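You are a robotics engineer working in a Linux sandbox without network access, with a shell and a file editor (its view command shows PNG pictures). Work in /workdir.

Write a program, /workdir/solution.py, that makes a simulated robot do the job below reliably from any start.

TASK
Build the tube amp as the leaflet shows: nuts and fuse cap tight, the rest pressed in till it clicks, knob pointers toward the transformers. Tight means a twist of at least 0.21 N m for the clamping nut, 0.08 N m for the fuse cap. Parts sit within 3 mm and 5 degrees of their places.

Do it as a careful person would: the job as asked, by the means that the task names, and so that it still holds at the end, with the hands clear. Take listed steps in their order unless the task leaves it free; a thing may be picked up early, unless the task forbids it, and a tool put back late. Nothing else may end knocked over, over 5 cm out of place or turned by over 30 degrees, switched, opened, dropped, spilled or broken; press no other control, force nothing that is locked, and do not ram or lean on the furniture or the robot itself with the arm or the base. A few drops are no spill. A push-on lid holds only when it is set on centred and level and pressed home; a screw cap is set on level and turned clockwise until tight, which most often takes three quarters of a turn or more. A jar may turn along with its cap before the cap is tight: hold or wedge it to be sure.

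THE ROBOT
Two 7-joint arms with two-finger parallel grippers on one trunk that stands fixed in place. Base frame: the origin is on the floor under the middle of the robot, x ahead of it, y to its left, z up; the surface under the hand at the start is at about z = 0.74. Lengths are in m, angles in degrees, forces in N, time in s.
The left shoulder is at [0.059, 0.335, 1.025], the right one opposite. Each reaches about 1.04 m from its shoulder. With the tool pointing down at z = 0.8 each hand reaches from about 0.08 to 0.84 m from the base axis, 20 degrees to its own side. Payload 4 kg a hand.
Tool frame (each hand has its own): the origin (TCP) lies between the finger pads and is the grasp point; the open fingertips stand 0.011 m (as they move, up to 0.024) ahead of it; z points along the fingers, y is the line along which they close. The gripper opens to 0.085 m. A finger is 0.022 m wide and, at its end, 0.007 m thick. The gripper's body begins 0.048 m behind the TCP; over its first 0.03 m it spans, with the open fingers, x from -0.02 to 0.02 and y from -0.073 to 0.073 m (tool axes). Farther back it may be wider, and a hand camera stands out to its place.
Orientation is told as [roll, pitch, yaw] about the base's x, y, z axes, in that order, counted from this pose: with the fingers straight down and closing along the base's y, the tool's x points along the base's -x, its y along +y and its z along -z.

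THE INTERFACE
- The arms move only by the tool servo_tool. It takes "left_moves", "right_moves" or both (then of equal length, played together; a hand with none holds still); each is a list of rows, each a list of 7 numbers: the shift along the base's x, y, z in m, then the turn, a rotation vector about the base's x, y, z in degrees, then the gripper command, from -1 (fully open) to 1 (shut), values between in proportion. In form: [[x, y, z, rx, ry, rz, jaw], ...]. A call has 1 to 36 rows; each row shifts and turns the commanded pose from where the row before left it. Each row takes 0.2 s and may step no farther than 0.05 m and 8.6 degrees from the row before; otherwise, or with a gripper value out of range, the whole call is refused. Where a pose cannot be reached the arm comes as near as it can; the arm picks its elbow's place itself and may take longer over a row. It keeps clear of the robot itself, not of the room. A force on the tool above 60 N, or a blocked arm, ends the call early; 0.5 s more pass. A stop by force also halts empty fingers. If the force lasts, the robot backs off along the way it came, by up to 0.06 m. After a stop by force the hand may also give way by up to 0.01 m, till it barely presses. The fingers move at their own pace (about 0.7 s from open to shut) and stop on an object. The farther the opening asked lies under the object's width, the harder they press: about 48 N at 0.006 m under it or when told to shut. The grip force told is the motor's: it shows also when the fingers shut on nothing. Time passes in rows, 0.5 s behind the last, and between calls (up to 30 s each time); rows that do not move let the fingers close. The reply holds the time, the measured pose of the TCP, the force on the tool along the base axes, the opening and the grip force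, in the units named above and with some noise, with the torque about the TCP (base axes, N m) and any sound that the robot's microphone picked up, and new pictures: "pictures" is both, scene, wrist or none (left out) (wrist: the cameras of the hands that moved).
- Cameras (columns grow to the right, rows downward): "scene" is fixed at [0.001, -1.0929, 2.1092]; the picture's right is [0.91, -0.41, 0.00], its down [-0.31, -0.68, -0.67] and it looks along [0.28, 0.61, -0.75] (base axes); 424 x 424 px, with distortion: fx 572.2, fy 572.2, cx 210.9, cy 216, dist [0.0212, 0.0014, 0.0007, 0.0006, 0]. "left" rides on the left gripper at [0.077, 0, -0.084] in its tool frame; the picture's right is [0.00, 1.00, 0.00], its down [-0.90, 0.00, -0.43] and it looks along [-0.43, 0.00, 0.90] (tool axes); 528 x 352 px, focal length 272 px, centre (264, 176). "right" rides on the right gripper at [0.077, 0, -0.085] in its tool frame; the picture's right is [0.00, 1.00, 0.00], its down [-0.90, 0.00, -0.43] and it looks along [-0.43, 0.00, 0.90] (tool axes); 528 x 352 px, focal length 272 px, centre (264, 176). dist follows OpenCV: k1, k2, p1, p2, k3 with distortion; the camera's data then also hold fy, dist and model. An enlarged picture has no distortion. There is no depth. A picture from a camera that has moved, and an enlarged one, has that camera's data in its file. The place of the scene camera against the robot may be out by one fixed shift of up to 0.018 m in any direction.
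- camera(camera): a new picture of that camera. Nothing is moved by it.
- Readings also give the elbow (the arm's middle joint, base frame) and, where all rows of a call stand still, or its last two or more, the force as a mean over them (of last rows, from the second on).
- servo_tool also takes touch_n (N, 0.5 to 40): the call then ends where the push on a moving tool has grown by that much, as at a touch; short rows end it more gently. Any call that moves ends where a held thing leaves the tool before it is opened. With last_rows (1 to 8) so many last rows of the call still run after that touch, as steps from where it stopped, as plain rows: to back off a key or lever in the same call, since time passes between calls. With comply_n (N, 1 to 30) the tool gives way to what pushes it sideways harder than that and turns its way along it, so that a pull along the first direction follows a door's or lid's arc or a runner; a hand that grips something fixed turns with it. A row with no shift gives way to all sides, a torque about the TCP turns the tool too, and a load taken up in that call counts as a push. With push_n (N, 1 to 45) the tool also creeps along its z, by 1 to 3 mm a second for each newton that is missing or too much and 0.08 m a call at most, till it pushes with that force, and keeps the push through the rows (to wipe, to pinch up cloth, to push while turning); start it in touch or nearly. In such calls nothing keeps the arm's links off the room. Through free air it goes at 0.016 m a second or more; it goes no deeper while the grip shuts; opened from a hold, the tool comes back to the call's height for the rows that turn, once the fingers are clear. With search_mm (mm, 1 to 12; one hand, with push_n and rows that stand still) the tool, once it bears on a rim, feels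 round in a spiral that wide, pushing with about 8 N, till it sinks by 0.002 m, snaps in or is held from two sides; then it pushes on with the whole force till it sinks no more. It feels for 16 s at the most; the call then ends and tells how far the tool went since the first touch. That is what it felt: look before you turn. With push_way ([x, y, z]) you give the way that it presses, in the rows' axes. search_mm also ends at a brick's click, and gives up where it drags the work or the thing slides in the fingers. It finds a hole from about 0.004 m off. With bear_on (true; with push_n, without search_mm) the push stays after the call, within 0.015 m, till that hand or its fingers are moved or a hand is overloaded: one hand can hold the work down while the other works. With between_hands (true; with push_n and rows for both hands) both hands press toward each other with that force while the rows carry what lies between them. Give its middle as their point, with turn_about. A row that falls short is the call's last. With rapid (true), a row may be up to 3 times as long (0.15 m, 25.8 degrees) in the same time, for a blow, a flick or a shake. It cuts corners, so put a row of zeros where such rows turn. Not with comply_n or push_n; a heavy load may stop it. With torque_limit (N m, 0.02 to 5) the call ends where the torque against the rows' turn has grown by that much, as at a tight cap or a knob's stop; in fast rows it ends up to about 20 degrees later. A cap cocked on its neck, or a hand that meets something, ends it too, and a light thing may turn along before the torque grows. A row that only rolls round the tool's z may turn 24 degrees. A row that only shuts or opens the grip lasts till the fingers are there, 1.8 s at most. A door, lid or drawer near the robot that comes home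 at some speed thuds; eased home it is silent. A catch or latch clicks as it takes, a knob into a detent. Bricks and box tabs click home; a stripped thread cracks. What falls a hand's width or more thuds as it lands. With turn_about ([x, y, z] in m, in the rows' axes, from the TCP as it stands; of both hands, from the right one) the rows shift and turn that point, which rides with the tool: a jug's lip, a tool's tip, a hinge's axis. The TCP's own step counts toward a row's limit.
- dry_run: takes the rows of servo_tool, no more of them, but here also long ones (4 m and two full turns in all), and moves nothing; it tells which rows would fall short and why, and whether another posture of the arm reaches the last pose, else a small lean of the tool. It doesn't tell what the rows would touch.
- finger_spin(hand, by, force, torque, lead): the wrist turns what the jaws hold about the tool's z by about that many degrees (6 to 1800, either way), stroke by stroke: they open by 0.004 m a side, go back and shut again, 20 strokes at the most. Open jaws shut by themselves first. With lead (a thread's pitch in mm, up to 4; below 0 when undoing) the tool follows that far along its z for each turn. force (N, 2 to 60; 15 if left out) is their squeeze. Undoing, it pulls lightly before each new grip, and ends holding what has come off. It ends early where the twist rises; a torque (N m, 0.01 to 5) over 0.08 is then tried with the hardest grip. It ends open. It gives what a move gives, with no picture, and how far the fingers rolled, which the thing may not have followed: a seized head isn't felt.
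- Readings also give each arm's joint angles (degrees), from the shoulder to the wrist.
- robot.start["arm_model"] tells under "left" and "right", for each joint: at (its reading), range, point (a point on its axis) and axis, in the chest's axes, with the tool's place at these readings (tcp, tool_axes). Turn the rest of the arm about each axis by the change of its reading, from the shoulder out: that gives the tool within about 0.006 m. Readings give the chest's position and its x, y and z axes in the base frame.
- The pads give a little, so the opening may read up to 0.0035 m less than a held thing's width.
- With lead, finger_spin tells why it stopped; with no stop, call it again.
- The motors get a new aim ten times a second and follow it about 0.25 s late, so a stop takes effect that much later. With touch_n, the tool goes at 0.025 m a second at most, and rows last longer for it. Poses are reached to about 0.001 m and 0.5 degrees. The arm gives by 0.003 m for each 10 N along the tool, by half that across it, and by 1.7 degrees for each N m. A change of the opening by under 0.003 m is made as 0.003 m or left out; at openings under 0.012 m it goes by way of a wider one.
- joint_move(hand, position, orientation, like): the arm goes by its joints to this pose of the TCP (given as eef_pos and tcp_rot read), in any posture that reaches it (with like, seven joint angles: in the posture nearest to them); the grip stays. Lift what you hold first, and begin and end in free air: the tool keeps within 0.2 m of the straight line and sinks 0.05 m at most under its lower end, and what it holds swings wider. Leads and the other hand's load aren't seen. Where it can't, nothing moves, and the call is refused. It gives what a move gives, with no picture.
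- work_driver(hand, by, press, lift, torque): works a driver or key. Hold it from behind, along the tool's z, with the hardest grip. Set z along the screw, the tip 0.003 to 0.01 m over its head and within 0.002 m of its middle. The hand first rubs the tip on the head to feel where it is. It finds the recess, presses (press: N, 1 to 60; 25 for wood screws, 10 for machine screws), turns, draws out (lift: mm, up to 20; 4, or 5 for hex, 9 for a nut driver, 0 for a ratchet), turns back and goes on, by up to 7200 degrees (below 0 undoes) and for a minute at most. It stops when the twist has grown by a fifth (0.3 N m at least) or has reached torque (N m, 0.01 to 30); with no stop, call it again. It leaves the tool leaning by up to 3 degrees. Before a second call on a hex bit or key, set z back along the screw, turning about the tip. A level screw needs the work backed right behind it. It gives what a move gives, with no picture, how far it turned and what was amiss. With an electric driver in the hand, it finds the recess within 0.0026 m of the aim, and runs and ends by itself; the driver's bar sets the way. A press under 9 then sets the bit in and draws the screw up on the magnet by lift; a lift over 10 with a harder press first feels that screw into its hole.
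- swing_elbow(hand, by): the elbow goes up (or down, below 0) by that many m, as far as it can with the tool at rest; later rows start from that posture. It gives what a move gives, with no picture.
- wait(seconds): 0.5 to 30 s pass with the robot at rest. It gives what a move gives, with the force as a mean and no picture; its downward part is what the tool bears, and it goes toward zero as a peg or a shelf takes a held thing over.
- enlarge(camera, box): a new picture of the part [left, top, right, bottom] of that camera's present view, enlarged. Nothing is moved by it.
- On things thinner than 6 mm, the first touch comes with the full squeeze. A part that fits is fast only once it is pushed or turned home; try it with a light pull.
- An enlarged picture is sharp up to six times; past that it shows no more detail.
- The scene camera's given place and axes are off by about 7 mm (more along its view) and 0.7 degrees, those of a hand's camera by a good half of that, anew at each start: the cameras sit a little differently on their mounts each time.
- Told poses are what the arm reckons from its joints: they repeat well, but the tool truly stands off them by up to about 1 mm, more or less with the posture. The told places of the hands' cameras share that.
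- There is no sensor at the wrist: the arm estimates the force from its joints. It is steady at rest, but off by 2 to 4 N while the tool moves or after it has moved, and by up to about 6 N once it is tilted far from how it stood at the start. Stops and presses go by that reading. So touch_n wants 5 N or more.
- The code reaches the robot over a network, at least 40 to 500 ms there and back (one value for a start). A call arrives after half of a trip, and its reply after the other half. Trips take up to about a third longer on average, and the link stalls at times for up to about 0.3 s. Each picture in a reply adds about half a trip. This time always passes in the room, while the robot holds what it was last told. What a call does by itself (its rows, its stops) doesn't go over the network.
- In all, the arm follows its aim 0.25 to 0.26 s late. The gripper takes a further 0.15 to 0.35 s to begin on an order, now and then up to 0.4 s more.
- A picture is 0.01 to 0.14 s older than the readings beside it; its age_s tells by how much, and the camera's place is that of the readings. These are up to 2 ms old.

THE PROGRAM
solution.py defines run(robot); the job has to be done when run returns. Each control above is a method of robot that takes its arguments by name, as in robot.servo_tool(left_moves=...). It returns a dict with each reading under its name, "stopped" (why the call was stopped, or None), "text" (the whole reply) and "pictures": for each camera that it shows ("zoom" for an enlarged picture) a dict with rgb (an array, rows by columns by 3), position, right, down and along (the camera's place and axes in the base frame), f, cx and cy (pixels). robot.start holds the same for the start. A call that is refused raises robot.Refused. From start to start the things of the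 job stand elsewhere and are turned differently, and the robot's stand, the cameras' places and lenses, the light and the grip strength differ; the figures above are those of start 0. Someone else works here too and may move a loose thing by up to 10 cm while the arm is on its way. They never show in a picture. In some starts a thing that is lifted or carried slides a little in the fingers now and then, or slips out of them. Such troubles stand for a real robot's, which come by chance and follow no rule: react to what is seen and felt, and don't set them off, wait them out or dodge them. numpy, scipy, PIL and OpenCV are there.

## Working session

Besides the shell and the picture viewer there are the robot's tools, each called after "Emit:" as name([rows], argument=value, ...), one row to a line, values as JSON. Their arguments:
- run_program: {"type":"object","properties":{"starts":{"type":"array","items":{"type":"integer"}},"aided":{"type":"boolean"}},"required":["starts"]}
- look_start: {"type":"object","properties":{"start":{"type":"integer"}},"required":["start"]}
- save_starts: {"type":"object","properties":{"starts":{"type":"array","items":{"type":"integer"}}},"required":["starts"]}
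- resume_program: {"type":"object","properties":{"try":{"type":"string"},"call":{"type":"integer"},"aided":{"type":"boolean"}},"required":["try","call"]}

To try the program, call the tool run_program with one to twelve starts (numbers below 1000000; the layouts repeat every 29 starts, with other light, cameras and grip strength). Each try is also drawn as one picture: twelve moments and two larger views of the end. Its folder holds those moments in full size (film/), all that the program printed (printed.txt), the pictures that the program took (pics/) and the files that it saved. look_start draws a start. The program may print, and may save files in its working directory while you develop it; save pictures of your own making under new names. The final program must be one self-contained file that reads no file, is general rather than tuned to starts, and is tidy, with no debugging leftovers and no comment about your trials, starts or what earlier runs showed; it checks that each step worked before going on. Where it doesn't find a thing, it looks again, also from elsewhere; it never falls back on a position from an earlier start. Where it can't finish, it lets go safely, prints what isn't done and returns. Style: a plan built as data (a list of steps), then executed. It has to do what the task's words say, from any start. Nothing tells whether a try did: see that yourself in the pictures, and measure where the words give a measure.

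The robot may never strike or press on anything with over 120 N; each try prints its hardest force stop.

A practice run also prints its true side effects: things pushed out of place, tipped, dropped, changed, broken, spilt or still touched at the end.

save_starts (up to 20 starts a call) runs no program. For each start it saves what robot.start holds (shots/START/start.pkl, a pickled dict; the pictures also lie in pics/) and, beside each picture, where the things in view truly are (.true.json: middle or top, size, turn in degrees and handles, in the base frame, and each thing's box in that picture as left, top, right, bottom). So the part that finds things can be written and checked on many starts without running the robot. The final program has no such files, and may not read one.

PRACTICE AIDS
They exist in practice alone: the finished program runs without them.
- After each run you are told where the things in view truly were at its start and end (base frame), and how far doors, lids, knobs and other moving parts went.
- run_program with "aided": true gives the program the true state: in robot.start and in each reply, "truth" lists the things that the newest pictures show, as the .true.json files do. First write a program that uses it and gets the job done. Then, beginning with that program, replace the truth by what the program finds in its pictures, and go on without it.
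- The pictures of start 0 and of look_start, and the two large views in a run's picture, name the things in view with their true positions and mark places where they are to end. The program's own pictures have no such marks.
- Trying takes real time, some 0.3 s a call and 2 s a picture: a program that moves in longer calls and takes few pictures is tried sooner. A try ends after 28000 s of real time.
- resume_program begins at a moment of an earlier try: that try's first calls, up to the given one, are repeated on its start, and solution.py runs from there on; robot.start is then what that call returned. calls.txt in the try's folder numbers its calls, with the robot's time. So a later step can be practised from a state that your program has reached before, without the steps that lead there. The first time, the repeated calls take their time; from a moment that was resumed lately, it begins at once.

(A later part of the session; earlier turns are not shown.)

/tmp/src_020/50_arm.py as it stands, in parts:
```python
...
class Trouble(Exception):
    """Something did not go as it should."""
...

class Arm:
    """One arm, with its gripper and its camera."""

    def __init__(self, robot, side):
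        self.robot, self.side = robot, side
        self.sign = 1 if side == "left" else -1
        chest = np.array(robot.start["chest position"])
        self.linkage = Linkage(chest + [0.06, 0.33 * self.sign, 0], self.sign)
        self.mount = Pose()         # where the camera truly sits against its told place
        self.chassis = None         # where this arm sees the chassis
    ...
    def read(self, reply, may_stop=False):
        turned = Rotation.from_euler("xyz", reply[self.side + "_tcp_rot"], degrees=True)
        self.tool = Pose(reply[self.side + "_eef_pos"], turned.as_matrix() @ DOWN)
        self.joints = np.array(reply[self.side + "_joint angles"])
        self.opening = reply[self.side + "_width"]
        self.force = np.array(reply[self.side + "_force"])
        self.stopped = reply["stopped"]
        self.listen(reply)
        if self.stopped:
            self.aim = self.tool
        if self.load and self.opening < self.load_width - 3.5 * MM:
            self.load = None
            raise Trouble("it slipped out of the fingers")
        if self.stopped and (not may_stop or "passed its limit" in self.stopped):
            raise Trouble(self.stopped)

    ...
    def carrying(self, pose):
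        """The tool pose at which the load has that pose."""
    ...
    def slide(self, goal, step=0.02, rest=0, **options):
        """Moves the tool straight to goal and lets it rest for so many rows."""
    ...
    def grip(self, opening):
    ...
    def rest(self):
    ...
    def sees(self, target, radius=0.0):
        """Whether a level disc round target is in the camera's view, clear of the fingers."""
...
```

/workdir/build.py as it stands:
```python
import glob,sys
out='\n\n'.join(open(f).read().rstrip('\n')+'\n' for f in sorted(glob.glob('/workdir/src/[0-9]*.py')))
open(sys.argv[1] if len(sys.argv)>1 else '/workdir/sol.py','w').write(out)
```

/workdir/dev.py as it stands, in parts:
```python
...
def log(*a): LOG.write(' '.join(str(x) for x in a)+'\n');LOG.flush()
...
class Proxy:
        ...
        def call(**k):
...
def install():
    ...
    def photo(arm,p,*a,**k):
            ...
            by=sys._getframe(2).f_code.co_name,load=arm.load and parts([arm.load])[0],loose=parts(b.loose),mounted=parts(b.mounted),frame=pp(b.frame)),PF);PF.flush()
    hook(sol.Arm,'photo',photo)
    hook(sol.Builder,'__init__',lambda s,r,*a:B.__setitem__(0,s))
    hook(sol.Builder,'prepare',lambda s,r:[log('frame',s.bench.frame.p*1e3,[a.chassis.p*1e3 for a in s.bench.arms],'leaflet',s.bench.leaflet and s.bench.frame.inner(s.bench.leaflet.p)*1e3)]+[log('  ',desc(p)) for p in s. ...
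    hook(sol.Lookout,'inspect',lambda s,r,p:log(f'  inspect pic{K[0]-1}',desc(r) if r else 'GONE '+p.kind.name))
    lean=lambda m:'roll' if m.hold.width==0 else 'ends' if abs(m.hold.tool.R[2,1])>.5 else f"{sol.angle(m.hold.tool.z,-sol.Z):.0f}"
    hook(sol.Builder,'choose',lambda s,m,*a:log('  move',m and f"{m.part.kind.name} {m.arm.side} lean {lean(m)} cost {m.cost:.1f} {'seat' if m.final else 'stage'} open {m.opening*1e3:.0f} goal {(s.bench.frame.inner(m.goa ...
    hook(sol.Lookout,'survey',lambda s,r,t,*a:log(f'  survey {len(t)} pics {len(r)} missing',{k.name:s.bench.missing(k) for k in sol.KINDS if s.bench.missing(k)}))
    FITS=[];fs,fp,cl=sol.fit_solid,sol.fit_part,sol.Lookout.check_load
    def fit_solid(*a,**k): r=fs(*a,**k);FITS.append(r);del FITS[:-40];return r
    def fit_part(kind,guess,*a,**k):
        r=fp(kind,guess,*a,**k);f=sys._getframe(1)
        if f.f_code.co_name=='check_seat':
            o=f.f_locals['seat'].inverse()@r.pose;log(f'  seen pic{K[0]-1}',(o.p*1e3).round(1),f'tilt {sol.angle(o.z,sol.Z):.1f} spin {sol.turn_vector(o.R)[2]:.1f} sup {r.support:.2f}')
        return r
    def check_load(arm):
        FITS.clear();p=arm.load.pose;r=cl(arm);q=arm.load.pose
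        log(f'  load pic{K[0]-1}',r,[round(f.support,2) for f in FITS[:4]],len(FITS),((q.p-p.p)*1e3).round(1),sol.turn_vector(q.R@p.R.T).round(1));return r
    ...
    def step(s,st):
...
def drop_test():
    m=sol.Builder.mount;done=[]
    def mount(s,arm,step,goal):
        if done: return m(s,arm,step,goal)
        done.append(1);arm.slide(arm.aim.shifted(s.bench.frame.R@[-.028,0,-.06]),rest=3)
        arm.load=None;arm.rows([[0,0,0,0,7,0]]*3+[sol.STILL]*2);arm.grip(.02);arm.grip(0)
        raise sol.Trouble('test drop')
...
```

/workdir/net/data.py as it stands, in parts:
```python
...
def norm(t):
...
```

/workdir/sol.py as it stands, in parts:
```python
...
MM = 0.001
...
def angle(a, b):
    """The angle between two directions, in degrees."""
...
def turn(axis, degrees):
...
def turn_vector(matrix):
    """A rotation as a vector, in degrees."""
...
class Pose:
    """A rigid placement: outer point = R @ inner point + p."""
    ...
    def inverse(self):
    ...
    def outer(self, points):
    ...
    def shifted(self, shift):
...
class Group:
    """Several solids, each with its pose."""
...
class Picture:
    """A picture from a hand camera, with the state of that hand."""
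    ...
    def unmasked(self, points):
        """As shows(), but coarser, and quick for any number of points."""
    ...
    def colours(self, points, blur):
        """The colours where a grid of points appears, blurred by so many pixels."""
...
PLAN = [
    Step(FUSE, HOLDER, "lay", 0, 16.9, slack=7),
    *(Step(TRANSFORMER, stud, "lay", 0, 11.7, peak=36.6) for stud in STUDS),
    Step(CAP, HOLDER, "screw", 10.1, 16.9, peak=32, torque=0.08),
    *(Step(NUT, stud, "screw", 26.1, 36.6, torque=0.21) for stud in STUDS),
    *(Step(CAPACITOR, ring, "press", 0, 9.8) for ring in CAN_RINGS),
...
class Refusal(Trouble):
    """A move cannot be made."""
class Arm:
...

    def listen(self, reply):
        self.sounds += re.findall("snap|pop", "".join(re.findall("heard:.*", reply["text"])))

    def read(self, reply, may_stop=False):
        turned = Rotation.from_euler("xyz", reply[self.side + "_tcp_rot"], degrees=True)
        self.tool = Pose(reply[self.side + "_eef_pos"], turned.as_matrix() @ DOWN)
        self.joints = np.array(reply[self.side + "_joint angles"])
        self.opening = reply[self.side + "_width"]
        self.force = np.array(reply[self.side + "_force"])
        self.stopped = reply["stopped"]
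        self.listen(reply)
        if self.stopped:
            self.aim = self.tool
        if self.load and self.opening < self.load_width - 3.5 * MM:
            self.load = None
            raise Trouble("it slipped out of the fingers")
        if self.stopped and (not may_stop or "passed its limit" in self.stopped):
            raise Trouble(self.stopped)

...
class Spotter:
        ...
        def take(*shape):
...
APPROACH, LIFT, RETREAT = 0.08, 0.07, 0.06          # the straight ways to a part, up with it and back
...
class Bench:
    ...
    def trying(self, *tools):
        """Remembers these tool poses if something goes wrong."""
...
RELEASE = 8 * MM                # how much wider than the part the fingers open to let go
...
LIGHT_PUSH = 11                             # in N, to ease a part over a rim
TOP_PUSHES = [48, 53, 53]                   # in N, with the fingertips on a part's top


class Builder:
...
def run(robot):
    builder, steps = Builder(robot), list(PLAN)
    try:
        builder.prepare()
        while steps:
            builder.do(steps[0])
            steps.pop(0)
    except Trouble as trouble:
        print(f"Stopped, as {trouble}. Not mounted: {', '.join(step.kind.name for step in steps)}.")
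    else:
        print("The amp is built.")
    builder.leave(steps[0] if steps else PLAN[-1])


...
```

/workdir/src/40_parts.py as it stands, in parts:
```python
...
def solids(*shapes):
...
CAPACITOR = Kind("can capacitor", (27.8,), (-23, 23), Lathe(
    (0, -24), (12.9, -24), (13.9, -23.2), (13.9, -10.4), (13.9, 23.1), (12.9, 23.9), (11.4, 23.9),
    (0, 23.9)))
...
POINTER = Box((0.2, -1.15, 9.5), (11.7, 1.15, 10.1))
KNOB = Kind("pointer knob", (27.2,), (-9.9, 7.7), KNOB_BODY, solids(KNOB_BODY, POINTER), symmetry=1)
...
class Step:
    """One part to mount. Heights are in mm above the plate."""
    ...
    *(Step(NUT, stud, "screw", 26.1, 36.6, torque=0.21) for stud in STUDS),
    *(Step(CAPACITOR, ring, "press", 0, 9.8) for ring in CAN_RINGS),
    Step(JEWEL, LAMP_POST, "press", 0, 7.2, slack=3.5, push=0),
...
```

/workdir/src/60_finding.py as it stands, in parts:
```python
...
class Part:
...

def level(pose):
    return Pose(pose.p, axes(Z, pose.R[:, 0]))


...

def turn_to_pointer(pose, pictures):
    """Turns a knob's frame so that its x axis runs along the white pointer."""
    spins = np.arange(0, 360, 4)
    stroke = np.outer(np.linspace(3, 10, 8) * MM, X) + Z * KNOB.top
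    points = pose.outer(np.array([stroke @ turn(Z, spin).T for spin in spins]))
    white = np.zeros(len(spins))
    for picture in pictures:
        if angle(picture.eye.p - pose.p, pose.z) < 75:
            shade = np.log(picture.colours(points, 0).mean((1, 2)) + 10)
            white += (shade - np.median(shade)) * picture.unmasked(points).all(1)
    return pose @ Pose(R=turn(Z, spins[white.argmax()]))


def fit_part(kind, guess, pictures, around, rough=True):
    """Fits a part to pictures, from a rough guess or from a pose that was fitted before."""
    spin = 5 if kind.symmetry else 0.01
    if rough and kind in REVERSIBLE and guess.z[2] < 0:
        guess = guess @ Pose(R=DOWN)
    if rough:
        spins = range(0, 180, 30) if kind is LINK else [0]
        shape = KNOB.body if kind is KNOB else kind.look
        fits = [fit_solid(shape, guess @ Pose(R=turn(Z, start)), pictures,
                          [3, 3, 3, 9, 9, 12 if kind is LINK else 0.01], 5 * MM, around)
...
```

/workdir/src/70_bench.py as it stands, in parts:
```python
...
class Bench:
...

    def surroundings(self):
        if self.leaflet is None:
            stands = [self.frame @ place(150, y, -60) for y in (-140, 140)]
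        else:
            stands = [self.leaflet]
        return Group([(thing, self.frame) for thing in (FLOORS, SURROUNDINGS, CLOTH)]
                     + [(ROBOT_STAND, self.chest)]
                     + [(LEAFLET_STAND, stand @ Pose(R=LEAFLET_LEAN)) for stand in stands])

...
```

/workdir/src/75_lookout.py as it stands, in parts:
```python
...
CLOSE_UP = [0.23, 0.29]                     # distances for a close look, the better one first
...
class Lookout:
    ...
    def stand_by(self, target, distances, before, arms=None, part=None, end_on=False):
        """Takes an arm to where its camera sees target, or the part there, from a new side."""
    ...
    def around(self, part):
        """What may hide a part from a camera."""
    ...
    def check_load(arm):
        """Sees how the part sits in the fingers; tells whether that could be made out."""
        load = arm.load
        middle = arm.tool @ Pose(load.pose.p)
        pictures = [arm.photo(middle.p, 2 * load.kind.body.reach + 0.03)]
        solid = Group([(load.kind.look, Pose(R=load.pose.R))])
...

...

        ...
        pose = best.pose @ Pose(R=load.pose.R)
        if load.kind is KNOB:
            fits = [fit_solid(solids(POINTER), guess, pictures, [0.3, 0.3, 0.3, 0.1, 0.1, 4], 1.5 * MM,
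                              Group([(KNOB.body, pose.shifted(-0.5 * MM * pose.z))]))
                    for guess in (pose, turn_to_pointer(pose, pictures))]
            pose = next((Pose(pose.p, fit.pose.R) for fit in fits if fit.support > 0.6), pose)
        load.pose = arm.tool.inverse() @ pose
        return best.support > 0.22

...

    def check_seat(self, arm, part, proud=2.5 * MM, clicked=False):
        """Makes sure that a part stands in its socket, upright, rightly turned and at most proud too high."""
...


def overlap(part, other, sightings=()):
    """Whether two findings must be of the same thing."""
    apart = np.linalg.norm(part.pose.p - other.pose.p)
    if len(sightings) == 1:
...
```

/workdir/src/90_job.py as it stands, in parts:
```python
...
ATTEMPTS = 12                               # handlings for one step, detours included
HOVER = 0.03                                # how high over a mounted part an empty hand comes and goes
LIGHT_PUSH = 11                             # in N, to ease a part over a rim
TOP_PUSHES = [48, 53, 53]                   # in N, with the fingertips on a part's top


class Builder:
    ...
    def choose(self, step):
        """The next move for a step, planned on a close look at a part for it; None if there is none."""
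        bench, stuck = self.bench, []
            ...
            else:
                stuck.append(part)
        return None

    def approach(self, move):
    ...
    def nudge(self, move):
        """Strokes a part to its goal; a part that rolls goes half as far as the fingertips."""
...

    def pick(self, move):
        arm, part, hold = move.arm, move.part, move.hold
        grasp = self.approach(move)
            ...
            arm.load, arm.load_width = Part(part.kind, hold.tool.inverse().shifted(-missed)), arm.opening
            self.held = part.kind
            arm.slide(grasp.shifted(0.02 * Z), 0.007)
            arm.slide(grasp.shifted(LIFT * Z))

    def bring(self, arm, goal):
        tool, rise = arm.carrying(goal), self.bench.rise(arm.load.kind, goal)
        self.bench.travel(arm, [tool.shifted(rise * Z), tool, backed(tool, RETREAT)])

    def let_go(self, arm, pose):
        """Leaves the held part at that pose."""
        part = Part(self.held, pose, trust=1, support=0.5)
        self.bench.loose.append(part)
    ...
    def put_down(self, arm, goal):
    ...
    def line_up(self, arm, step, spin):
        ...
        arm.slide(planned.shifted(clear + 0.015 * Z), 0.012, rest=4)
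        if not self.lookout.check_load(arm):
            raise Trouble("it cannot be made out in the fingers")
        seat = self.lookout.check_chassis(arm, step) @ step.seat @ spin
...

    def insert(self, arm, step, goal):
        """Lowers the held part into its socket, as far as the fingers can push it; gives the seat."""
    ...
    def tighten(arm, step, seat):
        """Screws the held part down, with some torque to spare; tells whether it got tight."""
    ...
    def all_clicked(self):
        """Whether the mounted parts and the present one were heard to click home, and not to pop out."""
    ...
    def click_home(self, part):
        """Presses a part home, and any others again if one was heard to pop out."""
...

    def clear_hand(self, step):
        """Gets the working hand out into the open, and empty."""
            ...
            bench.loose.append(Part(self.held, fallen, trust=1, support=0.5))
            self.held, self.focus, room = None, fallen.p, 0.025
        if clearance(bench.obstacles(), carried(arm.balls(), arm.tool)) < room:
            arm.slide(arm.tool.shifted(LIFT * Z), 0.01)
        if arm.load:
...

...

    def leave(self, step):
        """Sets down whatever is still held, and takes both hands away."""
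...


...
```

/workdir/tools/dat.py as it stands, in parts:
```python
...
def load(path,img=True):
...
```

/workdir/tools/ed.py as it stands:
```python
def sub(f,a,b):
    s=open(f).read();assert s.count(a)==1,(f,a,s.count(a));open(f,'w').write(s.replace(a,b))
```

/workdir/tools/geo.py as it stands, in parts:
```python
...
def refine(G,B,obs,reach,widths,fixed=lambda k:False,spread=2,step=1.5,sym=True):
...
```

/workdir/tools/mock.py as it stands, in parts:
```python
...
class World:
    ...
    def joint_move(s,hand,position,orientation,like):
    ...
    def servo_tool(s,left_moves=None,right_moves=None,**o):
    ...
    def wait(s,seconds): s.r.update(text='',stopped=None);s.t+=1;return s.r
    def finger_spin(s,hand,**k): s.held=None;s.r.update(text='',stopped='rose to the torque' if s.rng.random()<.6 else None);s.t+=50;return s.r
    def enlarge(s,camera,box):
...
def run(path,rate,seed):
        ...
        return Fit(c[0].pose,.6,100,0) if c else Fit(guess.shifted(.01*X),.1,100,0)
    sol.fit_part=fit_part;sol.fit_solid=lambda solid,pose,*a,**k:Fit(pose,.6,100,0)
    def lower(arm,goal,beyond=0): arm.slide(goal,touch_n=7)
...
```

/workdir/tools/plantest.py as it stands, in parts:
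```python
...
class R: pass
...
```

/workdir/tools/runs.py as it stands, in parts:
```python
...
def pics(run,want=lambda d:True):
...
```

View /tmp/a.png

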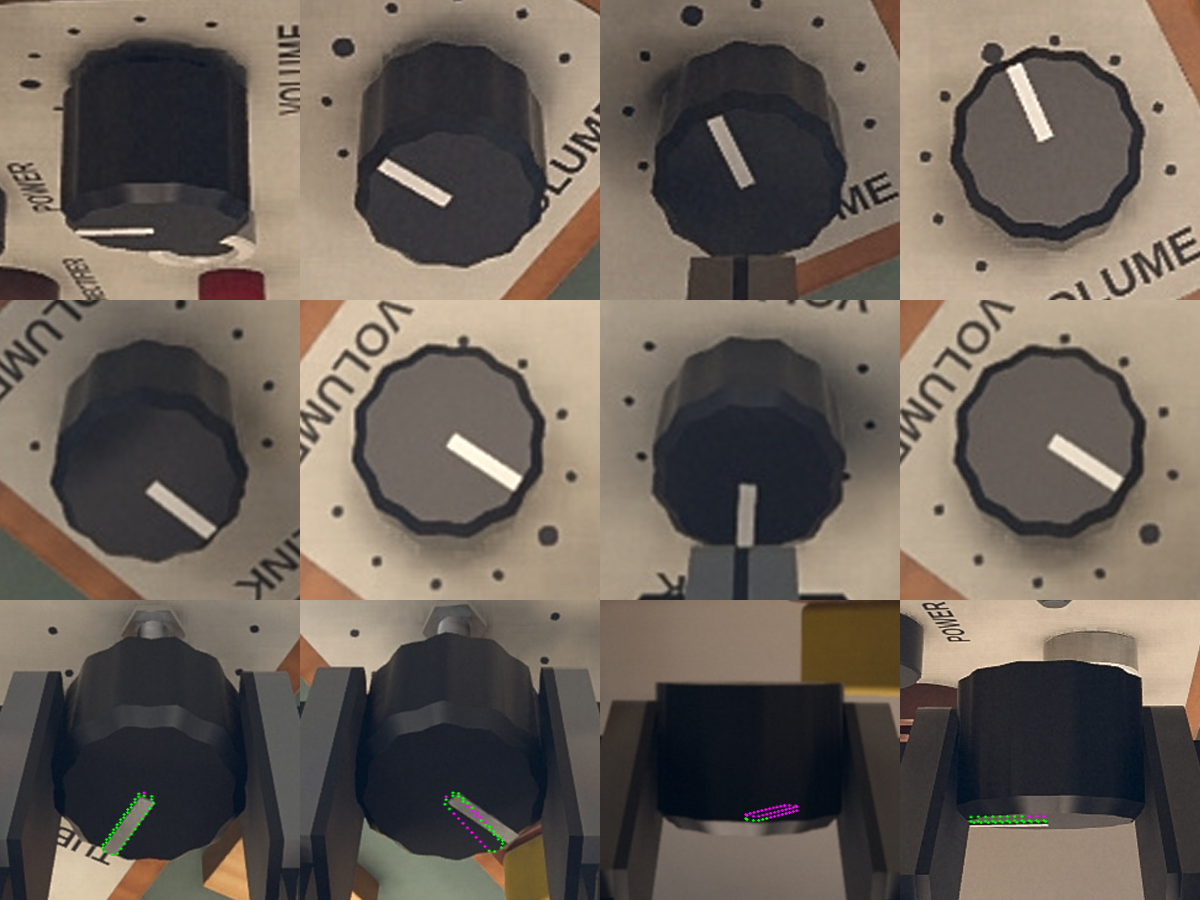

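```bash
cd /workdir && rm -rf /tmp/src_021 && cp -r src /tmp/src_021 && grep -h -A12 "move fuse left\|move fuse right" runs/02[01]_*/log.txt | grep -o "j1.00 .* w[0-9.]*" | grep -o "w[0-9.]*" | sort | uniq -c | tr '\n' ' '; python3 - <<'E'
import sys;sys.path.insert(0,'tools')
from ed import sub
# pointer
sub('src/60_finding.py','''def turn_to_pointer(pose, pictures):
    """Turns a knob's frame so that its x axis runs along the white pointer."""
    spins = np.arange(0, 360, 4)
    stroke = np.outer(np.linspace(3, 10, 8) * MM, X) + Z * KNOB.top
    points = pose.outer(np.array([stroke @ turn(Z, spin).T for spin in spins]))
    white = np.zeros(len(spins))
    for picture in pictures:
        if angle(picture.eye.p - pose.p, pose.z) < 75:
            shade = np.log(picture.colours(points, 0).mean((1, 2)) + 10)
            white += (shade - np.median(shade)) * picture.unmasked(points).all(1)
    return pose @ Pose(R=turn(Z, spins[white.argmax()]))
''','''def turn_to_pointer(pose, pictures):
    """Turns a knob's frame so that its x axis runs roughly along the white pointer."""
    spins = np.arange(0, 360, 4)
    stroke = np.outer(np.linspace(3, 10, 8) * MM, X) + Z * KNOB.top
    points = pose.outer(np.array([stroke @ turn(Z, spin).T for spin in spins]))
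    white = np.zeros(len(spins))
    for picture in pictures:
        if angle(picture.eye.p - pose.p, pose.z) < 75:
            shade = np.log(picture.colours(points, 0).mean((1, 2)) + 10)
            white += (shade - np.median(shade)) * picture.unmasked(points).all(1)
    return pose @ Pose(R=turn(Z, spins[white.argmax()]))


def fit_pointer(pose, pictures):
    """Turns a knob's frame exactly along its pointer, if the pictures show that well."""
    steep = [picture for picture in pictures if angle(picture.eye.p - pose.p, pose.z) < 65]
    if not steep:
        return pose
    fit = fit_solid(solids(POINTER), turn_to_pointer(pose, steep), steep, [1, 1, 0.3, 0.1, 0.1, 5], 1.5 * MM,
                    Group([(KNOB.body, pose.shifted(-0.5 * MM * pose.z))]), wobble=0.5 * MM)
    return Pose(pose.p, fit.pose.R) if fit.support > 0.6 else pose
''')
sub('src/75_lookout.py','''    def check_load(arm):
        """Sees how the part sits in the fingers; tells whether that could be made out."""''','''    def check_load(arm, pointer=False):
        """Sees how the part sits in the fingers, and its pointer; tells whether it could be made out."""''')
sub('src/75_lookout.py','''        if load.kind is KNOB:
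            fits = [fit_solid(solids(POINTER), guess, pictures, [0.3, 0.3, 0.3, 0.1, 0.1, 4], 1.5 * MM,
                              Group([(KNOB.body, pose.shifted(-0.5 * MM * pose.z))]))
                    for guess in (pose, turn_to_pointer(pose, pictures))]
            pose = next((Pose(pose.p, fit.pose.R) for fit in fits if fit.support > 0.6), pose)
        load.pose = arm.tool.inverse() @ pose
''','''        load.pose = arm.tool.inverse() @ (fit_pointer(pose, pictures) if pointer else pose)
''')
s=open('src/75_lookout.py').read()
a=s.index('    def check_seat');b=s.index('\n\ndef overlap')
s=s[:a]+'''    def check_seat(self, arm, part, proud=2.5 * MM):
        """Makes sure that a part stands in its socket, upright, rightly turned and at most proud too high."""
        kind, seat, pictures = part.kind, part.pose, []
        while len(pictures) < 4:
            if pictures or not arm.sees(seat.p, 0.01):
                self.stand_by(seat.p, CLOSE_UP, pictures, [arm], part)
            else:
                arm.rest()
            pictures.append(arm.photo(seat.p, 0.13))
            if len(pictures) > 1:
                fit = fit_part(kind, seat.shifted(proud / 3 * Z), pictures, self.around(part))
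                off = seat.inverse() @ (fit_pointer(fit.pose, pictures) if kind is KNOB else fit.pose)
                placed = np.linalg.norm(off.p[:2]) < 3 * MM and off.p[2] < proud
                straight = angle(off.z, Z) < 7 and (kind is not KNOB or angle(off.R[:, 0], X) < 2.5)
                if fit.support > 0.27 and placed and straight:
                    return
        raise Trouble("it does not stand rightly in its place")
'''+s[b:]
open('src/75_lookout.py','w').write(s)
sub('src/50_arm.py','if self.load and self.opening < self.load_width - 3.5 * MM:','if self.load and self.opening < 2.5 * MM:')
sub('src/40_parts.py','Step(CAPACITOR, ring, "press", 0, 9.8)','Step(CAPACITOR, ring, "press", 0, 9.8, push=12)')
sub('src/90_job.py','''        if not self.lookout.check_load(arm):
            raise Trouble("it cannot''','''        if not self.lookout.check_load(arm, pointer=step.kind is KNOB):
            raise Trouble("it cannot''')
sub('src/90_job.py','''    def pick(self, move):
        arm, part, hold''','''    def take(self, move):
        arm, part, hold''')
sub('src/90_job.py','''            self.held = part.kind
            arm.slide(grasp.shifted(0.02 * Z), 0.007)
            arm.slide(grasp.shifted(LIFT * Z))
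''','''            self.held = part.kind

    def lift(self, arm):
        grasp = arm.aim
        with self.bench.trying(grasp):
            if not arm.slide(grasp.shifted(0.025 * Z), 0.005, touch_n=LIGHT_PULL):
                arm.slide(grasp, 0.003, rest=3)
                self.let_go(arm, grasp @ arm.load.pose)
                raise Trouble("it does not come free")
            arm.slide(grasp.shifted(LIFT * Z))
''')
sub('src/90_job.py','''LIGHT_PUSH = 11                             # in N, to ease a part over a rim
''','''LIGHT_PUSH = 11                             # in N, to ease a part over a rim
LIGHT_PULL = 13                             # in N, more than a part weighs and too little to tip the chassis
''')
s=open('src/90_job.py').read()
a=s.index('    def mount(');b=s.index('    def clear_hand')
s=s[:a]+'''    def fasten(self, arm, step, seat):
        """Leaves the held part in its socket, screwed tight or pressed home as the step says."""
        tight = step.action == "screw" and self.tighten(arm, step, seat)
        part = self.let_go(arm, seat)
        if step.action == "screw" and not tight:
            raise Trouble("it does not get tight")
        if step.action != "press":
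            self.lookout.check_seat(arm, part)
        elif not self.all_clicked():
            self.lookout.check_seat(arm, part, (step.rim - step.height + 1) * MM)
            self.click_home(part)

    def handle(self, move, step):
        """Carries out a move; tells whether the step's part is then mounted."""
        arm, goal = move.arm, move.goal
        if not move.hold.width:
            self.nudge(move)
            return False
        self.take(move)
        if move.part.kind is step.kind:
            self.focus = goal.p
        on_thread = move.final and step.action == "screw" and np.linalg.norm(move.part.pose.p - goal.p) < 0.008
        if not on_thread:
            self.lift(arm)
        if not move.final:
            self.put_down(arm, goal)
            return False
        with self.bench.trying(arm.carrying(goal)):
            self.fasten(arm, step, goal if on_thread else self.insert(arm, step, goal))
        return True

'''+s[b:]
a=s.index('    def do(');b=s.index('    def leave')
s=s[:a]+'''    def attempt(self, step):
        """Handles a part once for a step; tells whether the step is done, or None if nothing can be tried."""
        if step.action == "press" and self.all_clicked():
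            if self.held:
                self.let_go(self.bench.active, self.bench.frame @ step.seat)
            return True
        self.clear_hand(step)
        move = self.choose(step)
        return move and self.handle(move, step)

    def do(self, step):
        """Mounts one part, by as many handlings as that takes."""
        bench, done = self.bench, False
        bench.failed, self.focus = [], None
        for _ in range(ATTEMPTS):
            try:
                if (done := self.attempt(step)) is not False:
                    break
            except Trouble as trouble:
                print(f"The {step.kind.name}: {trouble}.")
        if not done:
            raise Trouble(f"the {step.kind.name} could not be mounted")
        bench.mounted.append(Part(step.kind, bench.frame @ step.seat))
        bench.loose = [part for part in bench.loose if not overlap(part, bench.mounted[-1])]

'''+s[b:]
s=s.replace('''            self.held, self.focus, room = None, fallen.p, 0.025
''','''            self.held, self.focus, room = None, fallen.p, 0.025
            arm.grip(arm.load_width + RELEASE)
''')
open('src/90_job.py','w').write(s)
sub('dev.py','def check_load(arm):','def check_load(arm,**k):');sub('dev.py','r=cl(arm);','r=cl(arm,**k);')
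E
python3 build.py; grep -n "def pick\|self.pick\|\.mount(" src/*.py dev.py tools/mock.py; awk 'length>110{print FILENAME": "FNR}' src/[0-8]*.py src/90*.py
```

```text
      1 w0.0      12 w6.0      12 w6.1       4 w6.2      12 w6.3      37 w6.4      11 w6.5 src/80_planner.py:159:    def pick_postures(self, tool, arm):
src/80_planner.py:170:        options = self.cached(self.pick_postures, grasp, arm)
src/90_job.py: 261
```

```bash
cd /workdir && python3 - <<'E'
import sys;sys.path.insert(0,'tools')
from ed import sub
s=open('src/90_job.py').read()
a=s.index('    def attempt(');b=s.index('    def leave')
s=s[:a]+'''    def attempt(self, step):
        """Takes a step on from where it stands; tells whether it is then done."""
        if step.action == "press" and self.all_clicked():
            if self.held:
                self.let_go(self.bench.active, self.bench.frame @ step.seat)
            return True
        self.clear_hand(step)
        return self.handle(self.choose(step), step)

    def do(self, step):
        """Mounts one part, by as many handlings as that takes."""
        bench = self.bench
        bench.failed, self.focus = [], None
        for _ in range(ATTEMPTS):
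            try:
                if self.attempt(step):
                    return bench.note_mounted(Part(step.kind, bench.frame @ step.seat))
            except Trouble as trouble:
                print(f"The {step.kind.name}: {trouble}.")
                if isinstance(trouble, DeadEnd):
                    break
        raise Trouble(f"the {step.kind.name} could not be mounted")

'''+s[b:]
open('src/90_job.py','w').write(s)
sub('src/90_job.py','''planned on a close look at a part for it; None if there is none."""''','''planned on a close look at a part for it."""''')
sub('src/90_job.py','''                stuck.append(part)
        return None
''','''                stuck.append(part)
        raise DeadEnd("none was found that can be taken")
''')
sub('src/90_job.py','''        on_thread = move.final and step.action == "screw" and np.linalg.norm(move.part.pose.p - goal.p) < 0.008
''','''        at_goal = np.linalg.norm(move.part.pose.p - goal.p) < 8 * MM
        on_thread = at_goal and move.final and step.action == "screw"
''')
sub('src/90_job.py','''                arm.slide(grasp, 0.003, rest=3)
''','''                arm.rest()
                arm.slide(grasp, 0.003, rest=3)
''')
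sub('src/50_arm.py','''class Arm:
''','''class DeadEnd(Trouble):
    """Nothing is left to try."""


class Arm:
''')
sub('src/70_bench.py','''    def surroundings(self):''','''    def note_mounted(self, part):
        self.loose = [other for other in self.loose if not overlap(other, part)]
        self.mounted.append(part)

    def surroundings(self):''')
s=open('src/75_lookout.py').read();k=s.index('\n\ndef overlap');ov=s[k:];open('src/75_lookout.py','w').write(s[:k])
sub('src/60_finding.py','\n\ndef level(pose):',ov+'\n\ndef level(pose):')
sub('tools/mock.py','sol.fit_part=fit_part;','sol.fit_part=fit_part;sol.fit_pointer=lambda p,_:p;')
sub('dev.py',"    sol.fit_solid,sol.fit_part,","    fq=sol.fit_pointer\n    def fit_pointer(p,P): r=fq(p,P);log('  pointer',r is not p,sol.turn_vector(p.R.T@r.R)[2].round(1));return r\n    sol.fit_pointer=fit_pointer\n    sol.fit_solid,sol.fit_part,")
E
python3 build.py; export OMP_NUM_THREADS=1 OPENBLAS_NUM_THREADS=1; cd tools; cat > /tmp/s4.py <<'E'
import sys;sys.path.insert(0,'/workdir/tools')
from runs import *
for st in (97,38,40,42,44,46,48,50,52):
    run=f'021_start{st}';s=f'{st}'
    P=pics(run,lambda d:d['by'] in('check_seat','check_load') and len(d['mounted']) in(10,11))
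    for p in P:
        if p.by=='check_load':
            q=p.tool@p.load.pose;r=fit_pointer(q,[p]);s+=' | H'+('-' if r is q else '%.1f'%turn_vector(q.R.T@r.R)[2])+'(%.0f)'%angle(p.eye.p-q.p,q.z)
        else:
            q=p.frame@PLAN[len(p.mounted)].seat.shifted(.0007*Z);r=fit_pointer(q,[p]);s+=' '+('-' if r is q else '%.1f'%turn_vector(q.R.T@r.R)[2])
    print(s)
E
python3 /tmp/s4.py; (timeout 500 python3 mock.py 3,4 0.15 1 > /tmp/p1.txt 2>&1 & timeout 500 python3 mock.py 1,14 0.15 2 > /tmp/p2.txt 2>&1; wait); cut -c1-900 /tmp/p1.txt /tmp/p2.txt
```

```text
97 | H-56.3(51) | H0.1(38) -1.7 -0.6 10.6 -0.8 | H1.0(37) -0.9 -1.8 -0.3 -0.1
38 | H1.0(40) -0.0 2.0 0.3 0.3 | H0.2(40) 0.7 -0.0 -0.3 0.4
40 | H0.2(38) 1.0 0.4 2.5 1.4 | H1.1(38) 1.5 0.9 2.4 2.3
42 | H-0.2(38) 0.9 0.9 - 0.4 | H165.0(52) | H-1.7(52) | H-(96) - 4.8 5.4 6.2 | H-0.4(38) 0.3 0.0 0.8 0.5
44 | H-0.6(38) -0.2 -0.4 - -0.7 | H-(81) - 0.8 -2.0 -3.0
46 | H0.9(38) -0.6 -0.4 -1.1 -0.7 | H-3.6(38) -0.5 1.3 0.2 -0.3
48 | H-1.6(38) 0.6 0.6 - -0.0 | H-0.4(38) -0.6 -0.1 - 0.4
50 | H0.5(38) -0.1 -0.2 - 0.8 | H-1.1(38) 0.1 -0.5 -0.8 -0.5
52 | H0.2(38) -0.9 -0.8 - -1.2 | H12.8(38) 3.1 3.0 - 3.0
3 48s t1738 n567 p231 4:nut l0F2 <[122.   5.]> {it slipped out of the fingers.} l90L20 <[121.   7.]> {the fingers did not close on it.} l0F1 [16s] | 8:jewel r0F2 <[  -5. -317.]> {the fingers did not close on it.} r0F2 [1s] | 13:tube l45F8 <[-133.   41.]> {it slipped out of the fingers.} l45F7 <[-153.  -23.]> {the fingers did not close on it.} l60F9 [1s] | 14:shield r45F7 <[ 125. -281.]> {the fingers did not close on it.} r60F8 <[-124.  142.]> {it slipped out of the fingers.} r45F8 <[-177.  132.]> {the fingers did not close on it.} l45F9 [2s]
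4 115s t1686 n647 p244 3:cap r0F1 <[126. -81.]> {it slipped out of the fingers.} r90L21 r60S13 r0F2 <[ 105. -173.]> {it slipped out of the fingers.} l60S19 r0F2 [75s] | 6:capacitor r60F14 <[-108. -150.]> {the fingers did not close on it.} r75L18 r45F7 [11s] | 9:link r35F12 <[-175. -268.]> {the fingers did not close on it.} l90L25 r40F12 [16s] | 10:knob r15F5 <[  79. -248.]> {the fingers did not close on it.} r45S13 r0F2 [2s] | 11:knob r0F2 <[-110. -177.]> {it slipped out of the fingers.} r0F2 [1s]
1 24s t1709 n616 p255 4:nut r60S15 <[-171.   60.]> {the fingers did not close on it.} r60S14 <[-184.  -88.]> {it slipped out of the fingers.} r60S15 l0F4 <[-46. 167.]> {it slipped out of the fingers.} l0F4 [6s] | 5:nut l0F3 <[-159.  297.]> {the fingers did not close on it.} l0F3 <[-139.  239.]> {the fingers did not close on it.} l0F3 [1s] | 9:link r45F16 <[  41. -300.]> {the fingers did not close on it.} r90L20 r45F12 [3s] | 13:tube l60F10 <[-29. 331.]> {the fingers did not close on it.} l60F9 [0s] | 15:shield l45F19 <[122. -90.]> {the fingers did not close on it.} r60F14 [2s] | 16:tube l60F11 <[-54. 206.]> {it slipped out of the fingers.} l60F8 [3s] | 18:tube l60F11 <[-131. -104.]> {it slipped out of the fingers.} l60F11 [2s]
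14 226s t1720 n644 p245 1:transformer l0F1 <[-159.   55.]> HIT-3@take:[-30.  -0. -54.]ball[11.  7. 25.  0.] {the fingers did not close on it.} l45F8 [1s] | 3:cap r0F1 <[116.   9.]> {it slipped out of the fingers.} rRL22 l45S17 l0F2 <[123.  26.]> {it slipped out of the fingers.} l0F1 [83s] | 4:nut r0F4 <[110. 137.]> {it slipped out of the fingers.} rRL33 <[126.  61.]> l0F2 [23s] | 5:nut l0F3 <[-140.   15.]> {the fingers did not close on it.} l0F2 <[ 119. -129.]> {it slipped out of the fingers.} lRL26 r60S17 r0F2 [97s] | 10:knob r0F2 <[-147.  207.]> {it slipped out of the fingers.} l0F3 [1s] | 14:shield r90L16 <[-177. -280.]> {the fingers did not close on it.} r30F7 [10s] | 16:tube l0F1 <[  2. 253.]> {it slipped out of the fingers.} l60F14 [2s]
```

```bash
cd /workdir && python3 - <<'E'
import sys;sys.path.insert(0,'tools')
from ed import sub
sub('src/60_finding.py','''    fit = fit_solid(solids(POINTER), turn_to_pointer(pose, steep), steep, [1, 1, 0.3, 0.1, 0.1, 5], 1.5 * MM,
                    Group([(KNOB.body, pose.shifted(-0.5 * MM * pose.z))]), wobble=0.5 * MM)
''','''    refine = functools.partial(fit_solid, solids(POINTER), pictures=steep, spreads=[1, 1, 0.3, 0.1, 0.1, 6],
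                               reach=1.5 * MM, around=Group([(KNOB.body, pose.shifted(-0.5 * MM * pose.z))]))
    fit = max((refine(refine(guess).pose) for guess in (pose, turn_to_pointer(pose, steep))),
              key=lambda fit: fit.support)
''')
E
python3 build.py; export OMP_NUM_THREADS=1 OPENBLAS_NUM_THREADS=1; python3 /tmp/s4.py
```

```text
97 | H-54.6(51) | H-0.1(38) -0.5 -0.7 -1.1 -0.9 | H0.6(37) -0.2 -0.1 0.3 -0.0
38 | H0.6(40) 0.5 0.5 0.3 0.3 | H-0.6(40) 0.2 0.1 -0.3 0.4
40 | H-0.3(38) -0.3 -0.1 0.1 -0.0 | H-0.0(38) 1.0 1.1 1.7 1.6
42 | H0.9(38) 1.2 0.9 1.1 0.8 | H165.3(52) | H-1.9(52) | H-(96) - 6.0 6.2 6.6 | H-0.0(38) 0.8 1.1 1.0 1.0
44 | H-1.4(38) -0.6 -0.5 -1.5 -0.4 | H-(81) - -2.4 -3.0 -2.9
46 | H-0.2(38) -0.7 -0.9 -0.6 -0.8 | H-2.9(38) -0.6 -0.1 -0.3 -0.3
48 | H-1.3(38) 0.8 0.8 0.7 0.4 | H0.3(38) 0.0 0.3 -0.4 0.4
50 | H1.6(38) 0.5 0.2 0.1 0.5 | H-0.4(38) -0.4 -0.5 -0.8 -0.5
52 | H-0.4(38) -0.6 -0.9 -0.9 -1.0 | H12.9(38) 3.2 3.2 1.9 3.2
```

```bash
cd /workdir && cat src/55_spotter.py; grep -n "robot\." src/[0-9]*.py | grep -v weights | cut -c1-170; ls runs/021_start97 | head -40 | tr '\n' ' '; ls runs/021_start97/pics | wc -l; ls runs/021_start97/pics | head -6; sed -n 500,504p runs/021_start97/calls.txt | cut -c1-250
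```

```text
# ---------------------------------------------------------------- spotting parts in a picture

LAYERS = [(5, 2, 1, 6), (3, 2, 1, 12), (3, 1, 1, 12), (3, 2, 1, 24), (3, 1, 1, 24), (3, 1, 2, 24),
          (3, 1, 3, 24), (3, 1, 1, 24), (1, 1, 1, 32)]      # kernel, stride, dilation, fields
LABELS = KINDS + [MIDDLE_OCTAL]
TILE_PIXEL, TILE_CELL = 0.75 * MM, 8


@dataclass(eq=False)
class Sighting:
    """Something seen along a ray, with a guess at its axis."""
    label: object
    score: float
    picture: Picture
    ray: np.ndarray
    line: np.ndarray        # the axis as an outer product, which has no sign
    way: np.ndarray         # the evidence for its sign

    def miss(self, point):
        return np.linalg.norm(np.cross(point - self.picture.eye.p, self.ray))


class Spotter:
    """A small convolutional net whose kernels work in all four quarter turns.

    For each cell of a picture it tells which part has its middle there, and how its axis points.
    """

    def __init__(self):
        stream = io.BytesIO(zlib.decompress(base64.b85decode("".join(WEIGHTS.split()))))

        def take(*shape):
            scale = np.frombuffer(stream.read(4), np.float32)
            return np.frombuffer(stream.read(int(np.prod(shape))), np.int8).reshape(shape) * scale

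        self.kernels, turns, before = [], 1, 3
        for size, _, _, fields in LAYERS:
            kernel = take(size, size, turns, before, fields)
            turned = np.stack([np.rot90(np.roll(kernel, k, 2), k) for k in range(4)], 4)
            self.kernels.append((turned.reshape(-1, 4 * fields), np.tile(take(fields), 4)))
            turns, before = 4, fields
        self.head = take(4 * before, len(LABELS) + 11), take(len(LABELS) + 11)

    def maps(self, tile):
        level = np.log(tile.astype(np.float32) + 24)
        grey = level.mean(2)
        x = 2 * (grey - cv2.blur(grey, (81, 81)))[..., None] + 4 * (level - grey[..., None])
        for (size, stride, dilation, _), (kernel, bias) in zip(LAYERS, self.kernels):
            pad = dilation * (size // 2)
            padded = np.pad(x, ((pad, pad), (pad, pad), (0, 0)))
            windows = np.lib.stride_tricks.sliding_window_view(padded, (2 * pad + 1,) * 2, (0, 1))
            windows = windows[::stride, ::stride, :, ::dilation, ::dilation].transpose(0, 1, 3, 4, 2)
            y = (windows.reshape(-1, len(kernel)) @ kernel + bias).reshape(*windows.shape[:2], -1)
            x = np.maximum(y + x if y.shape == x.shape else y, 0)
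        return x @ self.head[0] + self.head[1]

    def sightings(self, picture):
        """What the picture shows at about the distance of its target."""
        eye, target = picture.eye, picture.target
        view = axes(target - eye.p, eye.R[:, 0])
        focal = np.linalg.norm(target - eye.p) / TILE_PIXEL
        lens = np.array([[picture.f, 0, picture.centre[0]], [0, picture.f, picture.centre[1]], Z])
        onto = lens @ eye.R.T @ view @ np.diag([1, 1, focal])
        corners = np.linalg.solve(onto, [[0, PICTURE[0]] * 2, [0, 0, PICTURE[1], PICTURE[1]], [1] * 4])
        corners = np.clip(corners[:2] / corners[2], -200, 200)
        first, size = corners.min(1), np.ptp(corners, axis=1).astype(int)
        onto = onto @ np.array([[0.5, 0, first[0] - 0.25], [0, 0.5, first[1] - 0.25], Z])
        tile = cv2.warpPerspective(picture.rgb, onto, (2 * size).tolist(), borderValue=(90, 90, 90),
                                   flags=cv2.WARP_INVERSE_MAP | cv2.INTER_LINEAR)
        maps = self.maps(cv2.resize(tile, size.tolist(), interpolation=cv2.INTER_AREA))
        heat = 0.5 + 0.5 * np.tanh(maps[..., :len(LABELS)] / 2)
        peaks = (heat > 0.2) & (heat == ndimage.maximum_filter(heat, (5, 5, 1)))
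        found = []
        for row, column, k in np.argwhere(peaks):
            offset, way, line = np.split(maps[row, column, len(LABELS):], [2, 5])
            ray = unit(view @ [*(first + TILE_CELL * (offset + [column, row])), focal])
            if picture.shows(eye.p[None] + ray, 6)[0]:
                own = axes(ray, view[:, 0])
                line = own @ line[[[0, 1, 2], [1, 3, 4], [2, 4, 5]],] @ own.T
                found.append(Sighting(LABELS[k], heat[row, column, k], picture, ray, line, own @ way))
        return found


def lying_fuses(picture, level, around):
    """Sightings of the fuse as it would lie at that height: a light bar on a dark ground."""
    grid = np.mgrid[-0.14:0.14:MM, -0.14:0.14:MM, 0:1].T[0] + [*picture.target[:2], level]
    red = np.log(picture.colours(grid, 1)[..., 0] + 10)
    rise = cv2.morphologyEx(red, cv2.MORPH_TOPHAT, cv2.getStructuringElement(cv2.MORPH_ELLIPSE, (11, 11)))
    blobs, _ = ndimage.label(ndimage.binary_opening(rise > 0.25, np.ones((3, 3))) & picture.unmasked(grid))
    found = []
    for k in np.flatnonzero(abs(np.bincount(blobs.ravel()) - 160) < 80):
        points = grid[blobs == k]
        variances, ways = np.linalg.eigh(np.cov(points.T))
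        _, width, length = np.sqrt(12 * abs(variances))
        ground = red[abs(ndimage.distance_transform_edt(blobs != k) - 6) < 3]
        plain = np.mean(abs(ground - np.median(ground)) < 0.15) > 0.6
        if plain and 4 * MM < width < 8.5 * MM and 0.017 < length < 0.036:
            guess = Pose(points.mean(0), axes(ways[:, 2], Z))
            fit = fit_solid(FUSE.look, guess, [picture], [0.3, 1, 3, 4, 0.3, 0.01], 4 * MM, around)
            if fit.support > 0.42 and fit.points > 50:
                ray = unit(fit.pose.p - picture.eye.p)
                found.append(Sighting(FUSE, 0.44, picture, ray, np.outer(fit.pose.z, fit.pose.z), 0 * ray))
    return found


def meeting_point(sightings, level):
    """Where the rays come closest; a single ray ends at the given height."""
    normal, known = np.outer(Z, Z) * 1e-3, Z * level * 1e-3
    for sighting in sightings:
        across = np.eye(3) - np.outer(sighting.ray, sighting.ray)
        normal, known = normal + across, known + across @ sighting.picture.eye.p
    return np.linalg.solve(normal, known)


def common_axis(sightings):
    axis = np.linalg.eigh(sum(s.line * s.score for s in sightings))[1][:, -1]
    return axis if sum(s.way * s.score for s in sightings) @ axis > 0 else -axis


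def gather(sightings, level):
    """Splits sightings of one kind into those of the same thing; yields them with its place."""
    while sightings:
        options = []
        for two in itertools.combinations_with_replacement(sightings, 2):
            point = meeting_point(two, level)
            same = [s for s in sightings if s.miss(point) < 6 * MM]
            if same and -0.035 < point[2] - level < 0.13:
                worth = sum(s.score * (1 - (s.miss(point) / 0.009) ** 2) for s in same)
                options.append((worth - 3 * abs(point[2] - level), same))
        same = max(options, key=first)[1]
        yield same, meeting_point(same, level)
        sightings = [s for s in sightings if s not in same]
src/50_arm.py:103:        chest = np.array(robot.start["chest position"])
src/50_arm.py:111:        self.read(robot.start)
src/50_arm.py:149:            self.read(self.robot.servo_tool(**moves, **options), may_stop=bool(options))
src/50_arm.py:170:            reply = self.robot.joint_move(hand=self.side, position=goal.p.tolist(),
src/50_arm.py:172:        except self.robot.Refused as reason:
src/50_arm.py:187:        self.read(self.robot.wait(seconds=0.5))
src/50_arm.py:221:        self.read(self.robot.finger_spin(hand=self.side, by=1440, force=25, torque=torque, lead=1), True)
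src/50_arm.py:235:            reply, name = self.robot.camera(camera=self.side), self.side
src/50_arm.py:241:            reply, name = self.robot.enlarge(camera=self.side, box=box), "zoom"
src/70_bench.py:14:        self.chest = Pose(robot.start["chest position"])
calls.txt film film.png log.txt pics pics.pkl printed.txt solution.py state_0.pkl state_1.pkl state_10.pkl state_11.pkl state_12.pkl state_13.pkl state_14.pkl state_15.pkl state_16.pkl state_17.pkl state_18.pkl state_2.pkl state_3.pkl state_4.pkl state_5.pkl state_6.pkl state_7.pkl state_8.pkl state_9.pkl state_end.pkl 516
000_left.json
000_left.png
000_right.json
000_right.png
000_scene.json
000_scene.png
500 1284.2 s joint_move
501 1285.5 s wait
502 1285.7 s enlarge
503 1289.7 s joint_move
504 1291.0 s wait
```

```bash
cd /workdir && python3 - <<'E'
import sys;sys.path.insert(0,'tools')
from ed import sub
f='src/50_arm.py'
sub(f,'''    def listen(self, reply):
        self.sounds += re.findall("snap|pop", "".join(re.findall("heard:.*", reply["text"])))
''','''    def call(self, control, **arguments):
        """Uses one of the robot's controls, and notes what was heard meanwhile."""
        try:
            reply = getattr(self.robot, control)(**arguments)
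        except self.robot.Refused as reason:
            raise Refusal(f"the {self.side} arm cannot do that: {reason}") from None
        self.sounds += re.findall("snap|pop", "".join(re.findall("heard:.*", reply["text"])))
        return reply
''')
sub(f,'''        self.stopped = reply["stopped"]
        self.listen(reply)
''','''        self.stopped = reply["stopped"]
''')
sub(f,'self.robot.servo_tool(**moves, **options)','self.call("servo_tool", **moves, **options)')
sub(f,'''            reply = self.robot.joint_move(hand=self.side, position=goal.p.tolist(),
                                          orientation=angles.tolist(), like=posture.tolist())
        except self.robot.Refused as reason:
            if not splits:
                raise Refusal(f"the {self.side} arm cannot go there: {reason}") from None
''','''            reply = self.call("joint_move", hand=self.side, position=goal.p.tolist(),
                              orientation=angles.tolist(), like=posture.tolist())
        except Refusal:
            if not splits:
                raise
''')
sub(f,'self.robot.wait(seconds=0.5)','self.call("wait", seconds=0.5)')
sub(f,'self.robot.finger_spin(hand','self.call("finger_spin", hand')
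sub(f,'''            reply, name = self.robot.camera(camera=self.side), self.side
''','''            data = self.call("camera", camera=self.side)["pictures"][self.side]
''')
sub(f,'''            reply, name = self.robot.enlarge(camera=self.side, box=box), "zoom"
        self.listen(reply)
        return Picture(reply["pictures"][name], self.side''','''            data = self.call("enlarge", camera=self.side, box=box)["pictures"]["zoom"]
        return Picture(data, self.side''')
sub('src/90_job.py','''            except Trouble as trouble:
                print(f"The {step.kind.name}: {trouble}.")''','''            except SETBACKS as trouble:
                print(f"The {step.kind.name}: {trouble}.")''')
sub('src/90_job.py','''    except Trouble as trouble:
        print(f"Stopped''','''    except SETBACKS as trouble:
        print(f"Stopped''')
sub('src/90_job.py','''TOP_PUSHES = [48, 53, 53]                   # in N, with the fingertips on a part's top
''','''TOP_PUSHES = [48, 53, 53]                   # in N, with the fingertips on a part's top
SETBACKS = (Trouble, ValueError, cv2.error)     # a fit may break down on an odd picture
''')
sub('src/90_job.py','''            builder.do(steps[0])
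            steps.pop(0)
''','''            builder.do(steps[0])
            print(f"Mounted a {steps.pop(0).kind.name}.")
''')
E
grep -n "doubt" src/[0-9]*.py | cut -c1-140; python3 build.py; python3 -m pyflakes sol.py 2>&1 | head; awk 'length>110{print FILENAME": "FNR}' src/[0-8]*.py src/90*.py; export OMP_NUM_THREADS=1 OPENBLAS_NUM_THREADS=1; cd tools; (timeout 500 python3 mock.py 3 0.15 3 > /tmp/p1.txt 2>&1 & timeout 500 python3 mock.py 1 0.15 4 > /tmp/p2.txt 2>&1; wait); cut -c1-400 /tmp/p1.txt /tmp/p2.txt; grep -c FAIL /tmp/p1.txt /tmp/p2.txt
```

```text
src/30_edges.py:136:    doubt: np.ndarray
python3.13: No module named pyflakes
3 63s t2375 n645 p278 1:transformer l15F4 <[129.  79.]> {it slipped out of the fingers.} l0F1 [1s] | 5:nut l0F2 <[-53. 250.]> {it does not stand rightly in its p} l0F3 {it does not stand rightly in its p} l0F3 {it does not stand rightly in its p} r0F3 {it does not stand rightly in its p} r0F3 {it does not stand rightly in its p} r0F4 {it does not stand rightly in its p} r0F11 {it does not stand ri
1 63s t1861 n601 p252 0:fuse l0F2 <[-77. 203.]> {the fingers did not close on it.} l60F22 [34s] | 1:transformer l0F1 <[-185.  -92.]> HIT-3@grip:[-30.   0. -54.]ball[11.  7. 25.  0.] {the fingers did not close on it.} l0F1 <[-152.  -53.]> HIT-2@grip:[-30.   0. -54.]ball[-7. -7. 25.  0.] {the fingers did not close on it.} l45F8 [1s] | 8:jewel r0F2 <[117. -42.]> {it slipped out of the fingers.} l90L2
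/tmp/p1.txt:0
/tmp/p2.txt:0
```

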